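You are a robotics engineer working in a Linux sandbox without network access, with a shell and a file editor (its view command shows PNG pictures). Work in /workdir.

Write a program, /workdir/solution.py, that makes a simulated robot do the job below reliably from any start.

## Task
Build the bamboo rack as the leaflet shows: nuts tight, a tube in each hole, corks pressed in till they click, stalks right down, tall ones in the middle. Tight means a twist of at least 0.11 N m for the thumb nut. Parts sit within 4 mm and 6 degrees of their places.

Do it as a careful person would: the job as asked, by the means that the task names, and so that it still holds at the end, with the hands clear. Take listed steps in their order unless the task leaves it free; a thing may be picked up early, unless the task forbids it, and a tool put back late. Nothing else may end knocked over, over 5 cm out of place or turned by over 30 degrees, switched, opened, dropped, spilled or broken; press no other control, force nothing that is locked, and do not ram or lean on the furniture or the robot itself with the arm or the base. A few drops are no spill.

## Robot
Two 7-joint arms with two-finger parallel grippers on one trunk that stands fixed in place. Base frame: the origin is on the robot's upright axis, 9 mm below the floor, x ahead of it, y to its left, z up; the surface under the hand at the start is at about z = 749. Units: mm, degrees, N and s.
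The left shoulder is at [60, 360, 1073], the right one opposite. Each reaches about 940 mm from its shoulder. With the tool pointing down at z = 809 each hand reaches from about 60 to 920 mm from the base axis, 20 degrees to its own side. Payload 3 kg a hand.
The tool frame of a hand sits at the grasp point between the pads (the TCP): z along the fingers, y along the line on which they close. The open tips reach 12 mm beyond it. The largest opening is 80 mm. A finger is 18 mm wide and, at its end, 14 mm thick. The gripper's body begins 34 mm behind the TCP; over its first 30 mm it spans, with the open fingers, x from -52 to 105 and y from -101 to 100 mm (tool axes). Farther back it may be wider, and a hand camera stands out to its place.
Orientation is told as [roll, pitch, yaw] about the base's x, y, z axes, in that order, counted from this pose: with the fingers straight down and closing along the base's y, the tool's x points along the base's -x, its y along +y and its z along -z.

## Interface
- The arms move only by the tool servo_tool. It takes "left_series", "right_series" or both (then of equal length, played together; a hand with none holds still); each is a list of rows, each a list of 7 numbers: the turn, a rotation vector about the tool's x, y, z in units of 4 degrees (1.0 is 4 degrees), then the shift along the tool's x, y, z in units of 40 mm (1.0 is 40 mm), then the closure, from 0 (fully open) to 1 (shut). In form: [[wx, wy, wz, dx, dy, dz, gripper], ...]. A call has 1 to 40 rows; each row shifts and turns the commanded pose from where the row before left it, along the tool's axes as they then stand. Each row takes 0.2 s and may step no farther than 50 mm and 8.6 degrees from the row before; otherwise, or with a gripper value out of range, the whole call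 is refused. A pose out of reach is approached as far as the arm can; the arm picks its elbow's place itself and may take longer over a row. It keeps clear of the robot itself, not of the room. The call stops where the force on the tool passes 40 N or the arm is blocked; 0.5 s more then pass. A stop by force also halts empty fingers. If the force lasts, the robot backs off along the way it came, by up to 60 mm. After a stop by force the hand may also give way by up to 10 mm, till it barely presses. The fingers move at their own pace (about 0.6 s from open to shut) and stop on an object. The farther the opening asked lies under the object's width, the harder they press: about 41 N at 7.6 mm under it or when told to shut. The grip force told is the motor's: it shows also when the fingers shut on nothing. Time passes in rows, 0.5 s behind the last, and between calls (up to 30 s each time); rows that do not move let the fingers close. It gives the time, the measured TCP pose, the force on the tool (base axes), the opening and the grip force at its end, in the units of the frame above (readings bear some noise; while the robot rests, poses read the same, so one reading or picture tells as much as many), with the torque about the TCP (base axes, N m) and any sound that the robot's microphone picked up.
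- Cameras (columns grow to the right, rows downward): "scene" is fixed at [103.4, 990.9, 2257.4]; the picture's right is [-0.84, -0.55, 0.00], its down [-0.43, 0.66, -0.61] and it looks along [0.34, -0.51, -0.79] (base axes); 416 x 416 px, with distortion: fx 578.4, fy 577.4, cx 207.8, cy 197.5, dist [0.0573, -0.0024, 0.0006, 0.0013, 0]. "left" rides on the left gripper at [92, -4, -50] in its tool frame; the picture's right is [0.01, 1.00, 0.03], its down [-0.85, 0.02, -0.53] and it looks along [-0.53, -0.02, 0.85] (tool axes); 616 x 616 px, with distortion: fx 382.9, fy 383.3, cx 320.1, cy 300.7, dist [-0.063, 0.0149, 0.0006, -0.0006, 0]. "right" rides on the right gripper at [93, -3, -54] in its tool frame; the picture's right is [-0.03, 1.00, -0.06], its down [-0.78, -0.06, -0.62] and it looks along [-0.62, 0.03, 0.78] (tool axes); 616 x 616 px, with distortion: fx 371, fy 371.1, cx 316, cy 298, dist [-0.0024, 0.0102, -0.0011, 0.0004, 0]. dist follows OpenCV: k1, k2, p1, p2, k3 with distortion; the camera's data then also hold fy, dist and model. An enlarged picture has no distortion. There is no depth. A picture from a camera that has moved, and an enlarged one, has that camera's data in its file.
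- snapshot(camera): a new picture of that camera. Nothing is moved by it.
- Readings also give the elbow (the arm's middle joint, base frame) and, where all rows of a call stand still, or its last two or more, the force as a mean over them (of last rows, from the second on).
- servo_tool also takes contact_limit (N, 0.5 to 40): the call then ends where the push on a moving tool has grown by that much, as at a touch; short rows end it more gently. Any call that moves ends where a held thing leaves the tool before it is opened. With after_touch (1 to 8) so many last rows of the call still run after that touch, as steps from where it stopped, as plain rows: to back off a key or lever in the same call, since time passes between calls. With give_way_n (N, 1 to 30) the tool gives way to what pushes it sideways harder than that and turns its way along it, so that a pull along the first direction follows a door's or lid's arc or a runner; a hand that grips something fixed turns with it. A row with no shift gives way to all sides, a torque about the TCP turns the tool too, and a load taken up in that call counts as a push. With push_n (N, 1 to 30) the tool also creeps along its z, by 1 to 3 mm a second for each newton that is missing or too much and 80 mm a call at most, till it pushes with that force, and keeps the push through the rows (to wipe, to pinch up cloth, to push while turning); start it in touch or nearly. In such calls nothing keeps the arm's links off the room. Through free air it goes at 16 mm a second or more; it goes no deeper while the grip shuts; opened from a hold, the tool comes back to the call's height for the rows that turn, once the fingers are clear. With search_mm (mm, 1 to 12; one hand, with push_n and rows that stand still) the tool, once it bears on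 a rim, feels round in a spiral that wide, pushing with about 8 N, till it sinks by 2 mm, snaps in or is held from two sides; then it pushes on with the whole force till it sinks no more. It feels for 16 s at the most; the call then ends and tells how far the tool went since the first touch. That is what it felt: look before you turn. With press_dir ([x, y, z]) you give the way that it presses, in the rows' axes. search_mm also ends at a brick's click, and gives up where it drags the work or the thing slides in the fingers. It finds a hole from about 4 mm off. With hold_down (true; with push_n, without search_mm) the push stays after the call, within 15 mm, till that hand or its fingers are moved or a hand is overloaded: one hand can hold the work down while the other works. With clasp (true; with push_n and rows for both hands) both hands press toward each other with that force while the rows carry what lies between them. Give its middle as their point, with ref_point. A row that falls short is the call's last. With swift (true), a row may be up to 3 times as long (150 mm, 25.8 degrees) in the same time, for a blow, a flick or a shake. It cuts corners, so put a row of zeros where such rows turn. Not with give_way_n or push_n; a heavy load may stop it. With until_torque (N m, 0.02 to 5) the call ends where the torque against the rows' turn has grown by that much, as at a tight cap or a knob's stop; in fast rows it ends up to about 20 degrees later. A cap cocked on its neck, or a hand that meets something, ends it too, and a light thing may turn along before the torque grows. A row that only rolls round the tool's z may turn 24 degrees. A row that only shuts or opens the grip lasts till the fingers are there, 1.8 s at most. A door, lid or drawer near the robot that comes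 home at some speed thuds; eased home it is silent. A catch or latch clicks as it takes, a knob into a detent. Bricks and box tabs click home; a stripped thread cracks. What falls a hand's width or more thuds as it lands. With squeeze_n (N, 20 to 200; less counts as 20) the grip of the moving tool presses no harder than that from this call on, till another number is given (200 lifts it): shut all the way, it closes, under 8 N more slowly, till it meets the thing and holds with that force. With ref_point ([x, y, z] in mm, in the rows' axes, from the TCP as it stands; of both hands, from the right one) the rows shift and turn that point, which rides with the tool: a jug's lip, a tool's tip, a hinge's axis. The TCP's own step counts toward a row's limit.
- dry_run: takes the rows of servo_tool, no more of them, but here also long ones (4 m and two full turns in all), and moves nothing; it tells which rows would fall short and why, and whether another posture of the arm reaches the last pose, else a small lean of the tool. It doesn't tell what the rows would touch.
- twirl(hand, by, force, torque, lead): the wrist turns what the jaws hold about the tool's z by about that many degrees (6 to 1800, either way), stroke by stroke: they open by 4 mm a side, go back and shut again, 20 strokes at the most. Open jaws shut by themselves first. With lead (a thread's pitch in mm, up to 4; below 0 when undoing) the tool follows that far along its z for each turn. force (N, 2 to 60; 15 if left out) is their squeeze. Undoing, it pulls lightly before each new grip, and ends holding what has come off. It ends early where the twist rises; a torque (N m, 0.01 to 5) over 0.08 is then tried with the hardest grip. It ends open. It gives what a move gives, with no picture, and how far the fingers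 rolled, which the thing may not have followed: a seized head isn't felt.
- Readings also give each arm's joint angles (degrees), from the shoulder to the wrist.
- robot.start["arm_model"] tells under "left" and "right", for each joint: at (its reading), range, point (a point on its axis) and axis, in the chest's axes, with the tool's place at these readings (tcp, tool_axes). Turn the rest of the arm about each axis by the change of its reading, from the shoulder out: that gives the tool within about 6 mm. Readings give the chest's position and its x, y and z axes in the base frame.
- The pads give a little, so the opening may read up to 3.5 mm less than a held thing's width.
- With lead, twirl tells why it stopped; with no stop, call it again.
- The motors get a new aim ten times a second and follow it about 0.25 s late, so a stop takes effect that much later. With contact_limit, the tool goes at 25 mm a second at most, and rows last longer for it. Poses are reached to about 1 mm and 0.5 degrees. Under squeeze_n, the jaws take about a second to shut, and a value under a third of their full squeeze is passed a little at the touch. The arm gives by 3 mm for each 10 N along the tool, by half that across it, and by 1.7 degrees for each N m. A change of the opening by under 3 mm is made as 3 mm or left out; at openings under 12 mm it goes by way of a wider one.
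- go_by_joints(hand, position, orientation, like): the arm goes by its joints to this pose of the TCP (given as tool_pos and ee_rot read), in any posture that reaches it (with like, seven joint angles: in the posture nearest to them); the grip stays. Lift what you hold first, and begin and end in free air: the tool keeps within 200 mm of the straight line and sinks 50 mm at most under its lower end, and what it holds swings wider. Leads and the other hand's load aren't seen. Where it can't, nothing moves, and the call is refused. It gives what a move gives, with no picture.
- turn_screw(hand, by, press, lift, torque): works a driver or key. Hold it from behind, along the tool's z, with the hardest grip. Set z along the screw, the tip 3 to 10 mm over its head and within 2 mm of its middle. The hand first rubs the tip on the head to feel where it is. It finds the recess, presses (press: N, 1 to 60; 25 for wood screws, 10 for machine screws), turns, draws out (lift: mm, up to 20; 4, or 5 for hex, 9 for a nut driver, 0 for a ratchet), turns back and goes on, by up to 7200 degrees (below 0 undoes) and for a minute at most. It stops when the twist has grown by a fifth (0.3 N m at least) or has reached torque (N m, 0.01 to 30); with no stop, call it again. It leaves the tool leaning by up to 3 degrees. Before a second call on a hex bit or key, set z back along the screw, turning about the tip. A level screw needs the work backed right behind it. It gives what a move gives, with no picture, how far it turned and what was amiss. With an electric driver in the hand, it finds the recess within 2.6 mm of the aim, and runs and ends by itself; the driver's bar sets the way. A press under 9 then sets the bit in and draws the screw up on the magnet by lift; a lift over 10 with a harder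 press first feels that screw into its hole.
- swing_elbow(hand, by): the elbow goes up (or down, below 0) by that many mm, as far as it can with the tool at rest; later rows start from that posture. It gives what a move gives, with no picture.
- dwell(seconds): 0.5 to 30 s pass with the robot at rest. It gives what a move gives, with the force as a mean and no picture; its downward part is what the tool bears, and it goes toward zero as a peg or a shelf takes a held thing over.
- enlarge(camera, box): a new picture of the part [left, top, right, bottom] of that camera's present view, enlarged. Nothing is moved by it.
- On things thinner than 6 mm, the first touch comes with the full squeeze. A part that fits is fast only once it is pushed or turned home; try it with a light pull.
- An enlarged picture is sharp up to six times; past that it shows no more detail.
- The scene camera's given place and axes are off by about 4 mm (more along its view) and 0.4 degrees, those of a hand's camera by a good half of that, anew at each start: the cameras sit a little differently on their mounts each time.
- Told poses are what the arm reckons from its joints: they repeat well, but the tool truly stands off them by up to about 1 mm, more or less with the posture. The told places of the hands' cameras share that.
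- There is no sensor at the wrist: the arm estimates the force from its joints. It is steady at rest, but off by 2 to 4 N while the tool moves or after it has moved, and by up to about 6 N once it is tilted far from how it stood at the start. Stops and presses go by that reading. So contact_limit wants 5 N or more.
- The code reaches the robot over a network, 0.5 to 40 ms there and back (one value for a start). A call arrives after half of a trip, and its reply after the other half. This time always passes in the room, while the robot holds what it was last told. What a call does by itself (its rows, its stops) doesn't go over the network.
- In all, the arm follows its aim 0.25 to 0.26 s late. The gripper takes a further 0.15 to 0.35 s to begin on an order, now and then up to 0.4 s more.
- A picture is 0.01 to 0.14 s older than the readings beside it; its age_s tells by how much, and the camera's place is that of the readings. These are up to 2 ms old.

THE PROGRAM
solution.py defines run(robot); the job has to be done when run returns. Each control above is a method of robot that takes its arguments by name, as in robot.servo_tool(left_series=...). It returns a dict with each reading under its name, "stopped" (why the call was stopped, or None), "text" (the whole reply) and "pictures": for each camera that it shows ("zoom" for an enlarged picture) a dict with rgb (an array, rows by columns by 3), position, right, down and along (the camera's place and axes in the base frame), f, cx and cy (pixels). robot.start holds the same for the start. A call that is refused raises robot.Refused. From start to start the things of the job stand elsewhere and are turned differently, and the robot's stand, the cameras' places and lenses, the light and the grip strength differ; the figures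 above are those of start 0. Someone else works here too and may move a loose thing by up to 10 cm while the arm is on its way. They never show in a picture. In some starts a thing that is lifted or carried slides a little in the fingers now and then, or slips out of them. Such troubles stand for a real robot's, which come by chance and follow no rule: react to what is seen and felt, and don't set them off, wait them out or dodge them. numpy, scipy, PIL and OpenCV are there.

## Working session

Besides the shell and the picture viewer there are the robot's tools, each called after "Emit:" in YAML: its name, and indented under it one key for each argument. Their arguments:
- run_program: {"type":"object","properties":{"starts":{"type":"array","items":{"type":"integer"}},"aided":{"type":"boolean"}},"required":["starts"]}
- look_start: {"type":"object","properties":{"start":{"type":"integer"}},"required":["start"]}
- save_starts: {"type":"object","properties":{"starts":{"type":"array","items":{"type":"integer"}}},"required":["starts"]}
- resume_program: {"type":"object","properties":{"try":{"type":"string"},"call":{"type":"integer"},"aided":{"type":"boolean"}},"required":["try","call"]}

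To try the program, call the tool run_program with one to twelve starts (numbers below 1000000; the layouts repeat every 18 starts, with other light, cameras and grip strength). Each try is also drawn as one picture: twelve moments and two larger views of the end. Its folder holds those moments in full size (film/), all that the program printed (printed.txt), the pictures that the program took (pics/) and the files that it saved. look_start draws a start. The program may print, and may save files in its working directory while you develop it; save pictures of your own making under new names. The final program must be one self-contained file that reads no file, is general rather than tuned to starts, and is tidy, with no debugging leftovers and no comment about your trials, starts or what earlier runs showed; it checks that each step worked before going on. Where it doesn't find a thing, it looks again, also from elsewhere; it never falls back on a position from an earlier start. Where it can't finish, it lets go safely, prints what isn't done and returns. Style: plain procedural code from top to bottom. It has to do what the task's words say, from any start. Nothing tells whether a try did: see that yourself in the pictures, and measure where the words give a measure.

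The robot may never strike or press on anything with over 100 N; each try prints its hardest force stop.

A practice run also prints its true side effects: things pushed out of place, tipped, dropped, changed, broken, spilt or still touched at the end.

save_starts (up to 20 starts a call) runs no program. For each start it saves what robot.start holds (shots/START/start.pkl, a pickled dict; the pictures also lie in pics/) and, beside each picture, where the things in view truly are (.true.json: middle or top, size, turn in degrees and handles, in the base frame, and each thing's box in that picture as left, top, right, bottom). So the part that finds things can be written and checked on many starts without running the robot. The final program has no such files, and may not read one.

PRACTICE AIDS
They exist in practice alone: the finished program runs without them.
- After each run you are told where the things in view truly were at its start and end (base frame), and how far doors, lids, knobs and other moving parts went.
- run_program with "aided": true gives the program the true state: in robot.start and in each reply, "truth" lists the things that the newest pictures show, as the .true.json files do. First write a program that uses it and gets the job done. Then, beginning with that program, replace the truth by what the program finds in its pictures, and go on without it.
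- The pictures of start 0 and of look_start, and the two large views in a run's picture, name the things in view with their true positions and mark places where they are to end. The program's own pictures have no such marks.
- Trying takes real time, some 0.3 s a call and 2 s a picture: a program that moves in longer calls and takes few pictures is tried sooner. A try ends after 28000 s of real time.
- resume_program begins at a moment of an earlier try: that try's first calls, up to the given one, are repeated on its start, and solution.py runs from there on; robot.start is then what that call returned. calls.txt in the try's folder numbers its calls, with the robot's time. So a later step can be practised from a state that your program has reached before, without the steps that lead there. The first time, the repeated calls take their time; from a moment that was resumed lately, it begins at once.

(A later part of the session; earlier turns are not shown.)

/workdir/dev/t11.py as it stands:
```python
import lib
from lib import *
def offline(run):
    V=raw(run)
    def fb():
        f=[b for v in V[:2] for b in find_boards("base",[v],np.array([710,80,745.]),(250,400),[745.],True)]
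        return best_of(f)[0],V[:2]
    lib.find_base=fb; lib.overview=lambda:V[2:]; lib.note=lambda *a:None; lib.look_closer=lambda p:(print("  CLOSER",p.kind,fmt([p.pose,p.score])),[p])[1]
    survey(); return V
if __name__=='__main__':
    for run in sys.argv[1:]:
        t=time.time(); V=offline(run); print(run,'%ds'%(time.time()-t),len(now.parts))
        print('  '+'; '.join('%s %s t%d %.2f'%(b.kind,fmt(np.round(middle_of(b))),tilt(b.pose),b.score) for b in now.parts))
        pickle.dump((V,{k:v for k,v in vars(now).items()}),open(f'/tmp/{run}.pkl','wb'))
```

```bash
cd /workdir/dev; ls; wc -l src/*.py; cat src/50_find.py
```

```text
_a.txt
_b.txt
_e.py
_t.py
_t2.py
_x.py
an.py
at.sh
ba.py
basic.py
basic_q.py
build.py
ck.py
debug.py
dm.py
ed.py
geo.py
handrect.py
lg.sh
lib.py
mont.py
sab.py
sheet.py
showtruth.py
sm.py
src
t1.py
t10.py
t11.py
t12.py
t13.py
t14.py
t15.py
t16.py
t17.py
t18.py
t19.py
t2.py
t20.py
t21.py
t22.py
t3.py
t4.py
t5.py
t6.py
t7.py
t8.py
t9.py
tops.py
tr.py
x1.py
x2.py
x3.py
x4.py
x5.py
   202 src/10_head.py
   127 src/20_shapes.py
   121 src/30_arm.py
   209 src/40_view.py
   357 src/50_find.py
   438 src/60_plan.py
   298 src/70_moves.py
   418 src/80_steps.py
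  2170 total
# ---------------------------------------------------------------- finding things

def best_of(bodies, count=1, apart=0):
    """The bodies with the best scores, leaving out those that are nearer to a better one than they must be apart."""
    best = []
    for body in sorted(bodies, key=lambda body: -body.score):
        if len(best) < count and all(np.linalg.norm(body.pose[:3, 3] - other.pose[:3, 3]) >= apart for other in best):
            best.append(body)
    return best


def sweep(body, views, centre, reach, count):
    """Slides a body over a level area; returns it at the places where its outline matches best."""
    steps = span(min(50, max(reach)), 2.0 if max(reach) > 8 else 1.0)
    shifts, found = grid(steps, steps, [0]), []
    for tile in grid(span(reach[0] + 49, 100), span(reach[1] + 49, 100)) + centre[:2]:
        there = placed(body, shifted(body.pose, [*tile, 0]))
        total, seen = np.zeros(len(shifts)), np.full(len(shifts), 0.5)
        for view in views:
            free = look_up(view.free, project(view, middle_of(there) + shifts)) > 0
            if free.any():
                total[free] += agreement(view, *outline(there, view.pose[:3, 3], 6.0), shifts[free])[1].mean(1)
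                seen += free
        match = (total / seen).reshape(len(steps), -1)
        peaks = np.flatnonzero((match >= cv2.dilate(match, np.ones((7, 7)))) & (match > 0.15))
        found += [thing(body.kind, shifted(there.pose, shifts[k]), match.flat[k]) for k in peaks]
    return best_of(found, count)


def rows_of_four(found, spacing):
    """Poses of the rows of four evenly spaced things that best explain what was found, the best first."""
    places, weights = np.array([body.pose[:3, 3] for body in found]), np.array([body.score for body in found])
    rows = []
    for a, b in combinations(places, 2):
        gaps = round(np.linalg.norm(b - a) / spacing)
        if 1 <= gaps <= 3 and abs(np.linalg.norm(b - a) / gaps / spacing - 1) < 0.09:
            axes = turn(UP, heading(b - a)) @ turn(Y_AXIS, angle_between(b - a, UP) - 90)
            for first in range(gaps - 3, 1):
                row = a + (first + np.arange(4))[:, None] * (b - a) / gaps
                near = np.exp(-(np.linalg.norm(row[:, None] - places, axis=2) / 6) ** 2)
                rows.append(Record(pose=pose_of(row.mean(0), axes), score=(near * weights).max(1).mean(),
                                   scale=np.linalg.norm(b - a) / gaps / spacing))
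    return best_of(rows, 5, apart=10)


def find_boards(kind, views, centre, reach, heights, resize=False):
    """The base or the rail, found by its row of holes at some of the heights; the likeliest first."""
    top, scale, boards = CIRCLES[kind][0][1], now.scale, []
    slant = 0 if kind == "base" else 0.3 if resize else 5
    holes = [hole for z in heights for hole in sweep(thing("hole", pose_of(UP * (z + top * scale))), views, centre, reach, 40)]
    for row in rows_of_four(best_of(holes, 40, apart=20 * (len(heights) > 1)), 50 * scale):
        now.scale = scale * row.scale if resize else scale
        board = thing(kind, row.pose @ pose_of(-UP * top * scale))
        board = refined(board, views, 6, (slant, slant, 3), reaches=(4, 3, 2, 1, 0.5), spacing=4.0, resize=resize)
        board.scale, now.scale = now.scale, scale
        boards.append(board)
    return best_of(boards, len(boards))


def find_mat(holder, views, centre):
    """A mat and its four holders, which stand along its far edge."""
    found = sweep(thing(holder, pose_of(UP * (now.table + MAT * now.scale))), views, centre, (200, 200), 30)
    for row in rows_of_four(found, 60 * now.scale)[:1]:
        axes = row.pose[:3, :3] @ turn(UP, 0 if row.pose[0, 1] > 0 else 180)
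        holders = [refined(thing(holder, shifted(row.pose, x * now.scale * axes[:, 0])), views, (3, 3, 0.5))
                   for x in (-90, -30, 30, 90)]
        mat = thing("mat", pose_of(row.pose[:3, 3] - now.scale * (69 * axes[:, 1] + MAT * UP), axes))
        return [sighted(mat, views, holders, 6.0)] + holders
    return []


def edge_near(a, b, views, direction, reach):
    """How far along the direction the clearest straight edge lies from the line a to b, and how clear it is."""
    line, steps = line_edge(a, b, 8.0), span(reach, 1.0)
    total, count = np.zeros(len(steps)), np.full(len(steps), 20.0)
    for view in views:
        shown = line[look_up(view.free, project(view, line[:, :3])) > 0]
        pixels, match = agreement(view, shown[:, :3], shown[:, 3:], steps[:, None] * direction)
        total += (match * look_up(view.free, pixels)).sum(1)
        count += look_up(view.free, pixels).sum(1)
    return steps[(total / count).argmax()], (total / count).max()


def find_table_edge(views, behind):
    """A pose on the table's front edge, ahead of a point on the table; its x axis points onto the table."""
    edges = []
    for yaw in span(24, 0.75):
        pose = pose_of([*behind[:2], now.table], turn(UP, yaw)) @ pose_of([-190, 0, 0])
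        way, score = edge_near(*to_world(pose, [[0, -250, 0], [0, 250, 0]]), views, pose[:3, 0], 130)
        edges.append(Record(pose=pose @ pose_of([way, 0, 0]), score=score))
    return best_of(edges)[0].pose


def find_leaflet(points, views):
    """The leaflet as a solid: the steep plane that holds most of the points above the table."""
    points = points[(abs(points - [1000, now.base.pose[1, 3], now.table + 200]) < [300, 700, 185]).all(1)]
    best = points[:0]
    for a, b, c in np.random.default_rng(0).choice(points, (500, 3)) if len(points) else []:
        normal = unit(np.cross(b - a, c - a))
        members = points[abs((points - a) @ normal) < 2.5]
        if abs(normal[0]) > 0.5 and len(members) > len(best):
            best = members
    if len(best) < 40:
        return []
    best = best[cKDTree(best).query(best, 12)[0][:, -1] < 45]
    back = np.linalg.eigh(np.cov(best.T))[1][:, 0]
    back = back * np.sign(back[0])
    across = unit(np.cross(UP, back))
    pose = pose_of(best.mean(0), np.c_[back, across, np.cross(back, across)])
    low, high = to_local(pose, best).min(0), to_local(pose, best).max(0)
    foot = (now.table - pose[2, 3]) / pose[2, 2]
    right, left = (y + edge_near(*to_world(pose, [[0, y, foot], [0, y, foot + 250]]), views, across, 45)[0]
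                   for y in (low[1] - 30, high[1] + 30))
    solids = [(False, 59, (left + right) / 2, 61, (left - right) / 2 + 2, foot, max(high[2] + 40, foot + 380))]
    return [make_body("leaflet", pose, solids)]


def support_at(point):
    """The height of the table or of the mat that lies there."""
    inside = [[point[0], point[1], now.table + 3]]
    return now.table + MAT * now.scale * any(distance_to(body, inside)[0] < 0 for body in now.scenery if body.kind == "mat")


def axis_points(body, count=8):
    return to_world(body.pose, np.linspace(0.1, 0.9, count)[:, None] * UP * length_of(body.kind))


def credit(body):
    """A found body's score, less something for each time that a hand has looked for it there in vain."""
    return body.score - 0.3 * sum(np.linalg.norm(middle_of(body) - place) < 15 for place in now.vain)


def plausible(body, views, others):
    """Whether a body is on the table, stands inside nothing, rests on something and shows in more than one view."""
    axis, core = axis_points(body), body.solids[0][3] / 2
    if to_local(now.table_edge, middle_of(body))[0] < -10 or any(
            distance_to(other, axis).min() < (-2.5 if other.kind == "mat" else core)
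            for other in (*others, *now.rests) if other.kind not in (HOLDER.get(body.kind), "pegs")):
        return False
    skin = to_world(body.pose, surface(with_leaves(body).solids, 4.0))
    floor = min([skin[:, 2].min() - now.table] + [distance_to(other, skin).min() for other in others if other.kind == "mat"])
    gap = min([floor] + [distance_to(other, skin).min() for other in (*others, *now.rests)])
    shown = (len(shown_edges(view, [body], 5.0, others)[0]) > 0.5 * len(outline(body, view.pose[:3, 3], 5.0)[0])
             for view in views)
    sunk, afloat = (8, 4.5) if body.kind in HOLDER else (2.2, 3)
    return floor > -sunk and gap < afloat and sum(shown) > 1


def accept(candidates, views, others, count, least):
    """The best of the plausible candidates."""
    taken = []
    for body in sorted(candidates, key=credit, reverse=True):
        if len(taken) < count and body.score > least and plausible(body, views, [*others, *taken]):
            taken.append(body)
    return taken


def warmth(points, views, others):
    """By how much the views show each point in a warmer colour than nearly all of a ring around it."""
    total, seen = np.zeros((2, len(points)))
    for view in views:
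        zoom = view.f / now.lens[view.hand].f
        if view.warmth is None:
            view.warmth = np.log(cv2.medianBlur(view.rgb, 2 * round(4 * zoom) + 1) + np.float32(12)) @ WARM
        pixels, free = in_sight(view, points, [with_leaves(body) for body in others if body.kind != "mat"])
        ring = np.sort([look_up(view.warmth, pixels + 22 * zoom * turn(UP, angle)[:2, 0]) for angle in range(0, 360, 30)], 0)
        total += free * np.clip(look_up(view.warmth, pixels) - ring[-3:], -0.1, 0.3).mean(0)
        seen += free
    return total / (seen + 0.5)


def warm_spots(views, centre, reach, others):
    """The places on the table where something small, of brass or cork, is likeliest to lie."""
    xs, ys = span(reach[0], 4), span(reach[1], 4)
    points = grid(xs, ys, [12]) + [*centre[:2], now.table]
    clear = np.min([distance_to(with_leaves(body), points) for body in others if body.kind != "mat"], 0) > 4
    warm = (warmth(points, views, others) * clear * (to_local(now.table_edge, points)[:, 0] > 0)).reshape(len(xs), -1)
    peaks = np.flatnonzero((warm >= cv2.dilate(warm, np.ones((7, 7)))) & (warm > 0))
    return points[peaks[np.argsort(-warm.flat[peaks])[:12]]]


def resting_poses(kind, leans):
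    """The poses in which a small part rests at these tilts, with its middle over the origin."""
    body, poses = thing(kind, np.eye(4)), []
    for lean in leans:
        for yaw in (0,) if lean % 180 == 0 else range(0, 180, 10) if kind == "sleeve" else range(0, 360, 20):
            axes = turn(UP, yaw) @ turn(Y_AXIS, lean)
            lowest = (surface(body.solids, 3.0) @ axes[2]).min(initial=0)
            poses.append(at_height(pose_of(-axes @ middle_of(body), axes), -lowest))
    return poses


def candidates_in(areas, kind, leans, views, others, count):
    """The likeliest small parts of a kind, resting at these tilts in areas given as (height, centre, reach)."""
    def by_warmth(bodies):
        for body, bonus in zip(bodies, warmth(np.reshape([middle_of(body) for body in bodies], (-1, 3)), views, others)):
            body.score += 0.8 * max(0, bonus)
        return sorted(bodies, key=credit, reverse=True)

    rough = [body for pose, (rise, *area) in product(resting_poses(kind, leans), areas)
             for body in sweep(thing(kind, shifted(pose, UP * (now.table + rise * now.scale))), views, *area, 60)]
    rough = islice((body for body in by_warmth(rough) if plausible(body, views, others)), count)
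    return by_warmth([refined(body, views, 2.5, (12, 12, 0) if 1 < tilt(body.pose) < 179 else 0, others) for body in rough])


def find_small(kind, views, centre, reach, others, count):
    """So many sleeves, nuts or corks and a few runners-up: on end, or failing that toppled or on the rack."""
    def found():
        return accept(candidates, views, others, count + 3, 0.36)

    candidates = candidates_in([(rise, centre, reach) for rise in (0, MAT)], kind, ON_END[kind], views, others, 6 * count + 2)
    if sum(credit(body) > 0.7 for body in found()) < count:
        areas = list(product((0, MAT), warm_spots(views, centre, reach, others), [[length_of(kind) / 2 + 4] * 2]))
        candidates += candidates_in(areas, kind, TOPPLED[kind], views, others, 24)
    if sum(credit(body) > 0.62 for body in found()) < count:
        areas = [(rise, now.base.pose[:3, 3], (130, 130)) for rise in (POCKET_FLOOR, BASE_TOP, RAIL_TOP)]
        candidates += candidates_in(areas, kind, ON_END[kind] + TOPPLED[kind], views, others, 24)
    return found()


def seen_closely(part, views):
    """The best reading of a small part from enlarged views, in a list that is empty if they do not show it."""
    lowest = to_world(part.pose, surface(part.solids, 3.0))[:, 2].min() - now.table
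    areas = [(rise, middle_of(part), (8, 8)) for rise in (0, MAT, POCKET_FLOOR, BASE_TOP, RAIL_TOP) if abs(rise - lowest) < 10]
    candidates = candidates_in(areas, part.kind, ON_END[part.kind] + TOPPLED[part.kind], views, all_but(), 16)
    candidates.append(refined(part, views, 2, (5, 5, 0) if 1 < tilt(part.pose) < 179 else 0, all_but()))
    return accept(candidates, views, all_but(), 1, 0.5)


def tint(view, point):
    """How much greener than its surroundings each pixel is, for things about as far away as the point."""
    if view.tint is None:
        green = np.log(cv2.GaussianBlur(view.rgb.astype(np.float32), (0, 0), 1.2) + 12) @ GREEN
        width = int(np.clip(70 * view.f / np.linalg.norm(view.pose[:3, 3] - point), 31, 301))
        around = cv2.morphologyEx(green, cv2.MORPH_OPEN, np.ones((width, width)))
        view.tint = green - np.maximum(around + np.median(green - around), np.percentile(green, 85))
    return view.tint


def tinted(points, views, level, others=(), quorum=3):
    """For each point, the share of the views in which it is green; less if fewer views than the quorum show it."""
    green, seen = np.zeros((2, len(points)))
    opaque = [body for body in others if body.kind not in HOLDER]
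    for view in views:
        pixels, free = in_sight(view, points, opaque)
        green += free * np.clip(look_up(tint(view, points[len(points) // 2]), pixels) / level - 0.5, 0, 1)
        seen += free
    return green / np.maximum(seen, quorum)


def run_through(points, middle, axis, radius):
    """Which points lie along a line, in the unbroken run that is nearest to its middle."""
    along = (points - middle) @ axis
    near = ((points - middle) ** 2).sum(1) - along ** 2 < radius ** 2
    ordered = np.sort(np.r_[along[near], 0])
    breaks = ordered[:-1][np.diff(ordered) > 14] + 1
    return near & (along > breaks[breaks < 0].max(initial=-np.inf)) & (along < breaks[breaks > 0].min(initial=np.inf))


def straight_runs(points, radius, shortest):
    """Splits points into straight runs of about that radius; gives the middle and the direction of each."""
    chance, runs = np.random.default_rng(0), []
    while len(runs) < 10 and len(points) > 20:
        sample = points[chance.permutation(len(points))[:2000]]
        lines = [((a + b) / 2, unit(b - a)) for a, b in chance.choice(sample, (1500, 2))
                 if 0.5 * shortest < np.linalg.norm(b - a) < 2 * shortest]
        middle, axis = max(lines, key=lambda line: run_through(sample, *line, radius).sum(), default=(0 * UP, UP))
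        for _ in range(3):
            members = points[run_through(points, middle, axis, radius + 1.5)]
            if len(members) < shortest * radius ** 2 / 60:
                return runs
            middle, axis = members.mean(0), np.linalg.eigh(np.cov(members.T))[1][:, 2]
        runs.append((middle, axis * np.sign(axis[2] + 1e-9)))
        points = points[~run_through(points, middle, axis, radius + 7)]
    return runs


def stalk_along(line, views, others, kinds=tuple(STEM)):
    """The stalk on the axis of a pose. Its green length, pale nodes and dark leaves tell its kind and which way it lies."""
    axis, steps = line[:3, 2], span(260, 1.0)
    points = line[:3, 3] + steps[:, None] * axis
    red, seen = np.zeros(len(steps)), 1e-6
    for view in views:
        facing = points + 5.5 * unit(np.cross(axis, np.cross(view.pose[:3, 3] - points, axis)))
        pixels, free = in_sight(view, facing, others)
        profile = np.log(look_up(view.rgb[..., 0], pixels) + 12.0)
        red += free * np.clip(profile - np.median(profile[abs(steps) < 50]), -0.4, 0.4)
        seen += free
    red, green = red / seen, tinted(points, views, 0.7 * STALK_TINT, others, 1)
    node = np.clip(5 * (red - np.maximum(np.roll(red, 5), np.roll(red, -5))), 0, 1) * np.roll(green, 6) * np.roll(green, -6)
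    node, trust, found = node - 0.3 * (seen > 1), np.sqrt(np.minimum(seen / 3, 1)), []
    for kind, way in product(kinds, (1,) if axis[2] > 0.9 else (1, -1)):
        stem = STEM[kind] * now.scale
        feet = span(70, 0.5) - way * stem / 1.6
        if axis[2] > 0.9:
            feet = span(4, 0.5) + (support_at(line[:3, 3]) - line[2, 3]) / axis[2]
        along = way * (steps - feet[:, None])
        merit = (((along > 0) & (along < stem + 32)) @ ((2 * green - 1) * trust - 0.1)
                 - 4 * ((along > stem + 2) & (along < stem + 17)) @ (red * green * trust)
                 + 25 * sum(np.interp(feet + way * z * now.scale, steps, node * trust) for _, z, _ in CIRCLES[kind]))
        pose = pose_of(line[:3, 3] + feet[merit.argmax()] * axis, turn_onto(UP, way * axis))
        found.append(thing(kind, pose, merit.max() / 300))
    return best_of(found)[0]


def sort_stalks(views):
    """There are two stalks of each kind: of three that seem alike, the one that passes best for the other kind is of that."""
    for kinds in permutations(STEM):
        alike = [part for part in now.parts if part.kind == kinds[0]]
        if alike and len(alike) + sum(step[0] == kinds[0] for step in now.mounted) > 2:
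            readings = [(part, *(stalk_along(part.pose @ pose_of(UP * 75), views, all_but(part), [kind]) for kind in kinds))
                        for part in alike]
            part, _, stalk = min(readings, key=lambda reading: reading[1].score - reading[2].score)
            now.parts = [other for other in now.parts if other is not part]
            now.parts.append(refined(stalk, views, 1.5, (2, 2, 0), all_but(), reaches=(1.5, 0.8, 0.4)))


def tube_along(line, views, others):
    """The tube on the axis of a pose. Its open end is where one looks through one wall instead of two."""
    axis, length = line[:3, 2], length_of("tube")
    tube = thing("tube", shifted(line, -axis * length / 2))
    slides = span(25, 0.5)[:, None] * axis
    match = scores([tube], views, slides, others)
    tube = thing("tube", shifted(tube.pose, slides[match.argmax()]), match.max())
    paling = []
    for view, (end, inward) in product(views, ((to_world(tube.pose, UP * length), -axis), (tube.pose[:3, 3], axis))):
        slant = np.tan(np.arcsin(min(0.85, abs(unit(end - view.pose[:3, 3]) @ axis))))
        pixels = project(view, end + np.array([[0], [5 * slant], [16 * slant + 2], [20 * slant + 2]]) * inward)
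        paling.append(look_up(tint(view, end), pixels) @ [-1, -1, 1, 1] * (slant > 0.45) * look_up(view.free, pixels).all())
    top, foot = (np.mean([p for p in paling[k::2] if p] or [0]) for k in (0, 1))
    return tube if top > foot or axis[2] > 0.9 else placed(tube, tube.pose @ pose_of(UP * length, turn(X_AXIS, 180)))


def find_long(kind, views, centre, reach, others, count):
    """Tubes, or stalks of either length, standing or lying: found by their colour, then fitted by their outline."""
    level, along = (STALK_TINT, stalk_along) if kind in STEM else (TUBE_TINT, tube_along)
    points = grid(span(reach[0], 6), span(reach[1], 6), np.arange(4, length_of(kind) + 12, 6)) + [*centre[:2], now.table]
    points = points[tinted(points, views, level) > 0.45]
    for body in others:
        points = points[distance_to(body, points) > (30 if body.kind in STEM and kind == "tube" else 0)]
    points = np.vstack([(points[:, None] + grid(*[(-1.5, 1.5)] * 3)).reshape(-1, 3), [*centre[:2], now.table]])
    points = points[tinted(points, views, level, others) > 0.8]
    candidates, half = [], thing(kind, np.eye(4)).solids[0][6] / 2
    runs = straight_runs(points, thing(kind, np.eye(4)).solids[0][3], 0.6 * length_of(kind))
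    if kind == "tube":
        runs += [(middle_of(body), UP) for body in sweep(thing(kind, pose_of(UP * (now.table + 4))), views, centre, reach, 30)
                 if tinted(axis_points(body), views, level).mean() > 0.95 - body.score][:10]
    for middle, axis in runs:
        body = thing(kind, pose_of(middle - half * axis, turn_onto(UP, axis)))
        body = refined(body, views, (5, 5, 0.1), (8, 8, 0), others, reaches=(5, 4, 2.5, 1.5), spacing=4.0)
        if body.score > 0.15 and (body := along(body.pose @ pose_of(UP * half), views, others)).score > 0.18:
            body = refined(body, views, 1.5, (2, 2, 0), others, reaches=(1.5, 0.8, 0.4))
            if tinted(axis_points(body), views, level, others).mean() > min(0.65, 1.4 - 1.5 * body.score):
                candidates.append(body)
    return accept(candidates, views, others, count, 0.33)
```

```bash
cd /workdir; cat dev/build.py; cat dev/t17.py; cat dev/t13.py; nproc
```

```text
"""build.py [final] [stop=N] [resume=RUN:CALL] [exp=file] [keep=0]"""
import sys,glob,re
A=dict(a.split('=') if '=' in a else (a,1) for a in sys.argv[1:])
s=''.join(open(f).read() for f in sorted(glob.glob('/workdir/dev/src/*.py')))
if 'final' in A:
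    s=''.join(l for l in s.splitlines(True) if not re.match(r'\s*(note|show|checkpoint)\(',l))
else:
    s+=open('/workdir/dev/debug.py').read()+f"STOP={A.get('stop')}\nKEEP={A.get('keep',1)}\nEXPERIMENT=None\n"
    if 'resume' in A:
        r,c=A['resume'].split(':'); s+=f"RESUME=({c},{open(f'/workdir/runs/{r}/state{c}.pkl','rb').read()!r})\n"
    else: s+="RESUME=None\n"
    if 'fast' in A: s+='def tighten(step): pass\n'
    if 'exp' in A: s+=open(A['exp']).read()
compile(s,'solution.py','exec'); open('/workdir/solution.py','w').write(s); print(s.count('\n'),'lines')
"""t17.py RUN kinds : replays the finder on each take_stock that had something to find"""
exec(open('lib.py').read())
for d in sorted(glob.glob(f'/workdir/runs/{sys.argv[1]}*')):
    run=d.split('/')[-1]; done=set()
    for a,b in stocks(run):
        state(run,a)
        for kind in sys.argv[2].split(','):
            if missing(kind)>0 and not now.held and (kind,len(now.mounted)) not in done and os.path.exists(f'{d}/state{b}.pkl'):
                done.add((kind,len(now.mounted)))
                state(run,b); old=[p for p in now.parts if p.kind.split()[-1]==kind.split()[-1]]
                V=stock_views(run,a,b); t=time.time()
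                F=(find_long if kind in HOLDER else find_small)(kind,V,np.array([740, now.middle, now.table]), (340, 640),all_but(),missing(kind))
                print(run[4:],a,kind,'%ds'%(time.time()-t),'old',fmt([middle_of(old[-1]).round(),round(tilt(old[-1].pose)),old[-1].score]) if old else '','new',' '.join(fmt([middle_of(f).round(),round(tilt(f.pose)),f.score]) for f in F[:1]),fmt([f.score for f in F[1:]]),flush=True)
import t11
from lib import *
import lib
for run in sys.argv[1:]:
    try: V=t11.offline(run)
    except Exception as e: print(run,'ERR',repr(e)); continue
    out=[]
    for b in now.parts:
        if b.kind in STEM:
            s=[300*stalk_along(b.pose@pose_of(UP*75),V,all_but(b),[k]).score for k in STEM]
            out.append('%s t%d %d/%d g%.2f'%(b.kind[0],tilt(b.pose),*s,tinted(axis_points(b),V,STALK_TINT,all_but(b)).mean()))
    print(run,len(now.parts),'; '.join(out),'| min',' '.join('%s%.2f'%(k[0],min([b.score for b in now.parts if b.kind==k],default=0)) for k in ('tube','cork','sleeve','nut')),flush=True)
2
```

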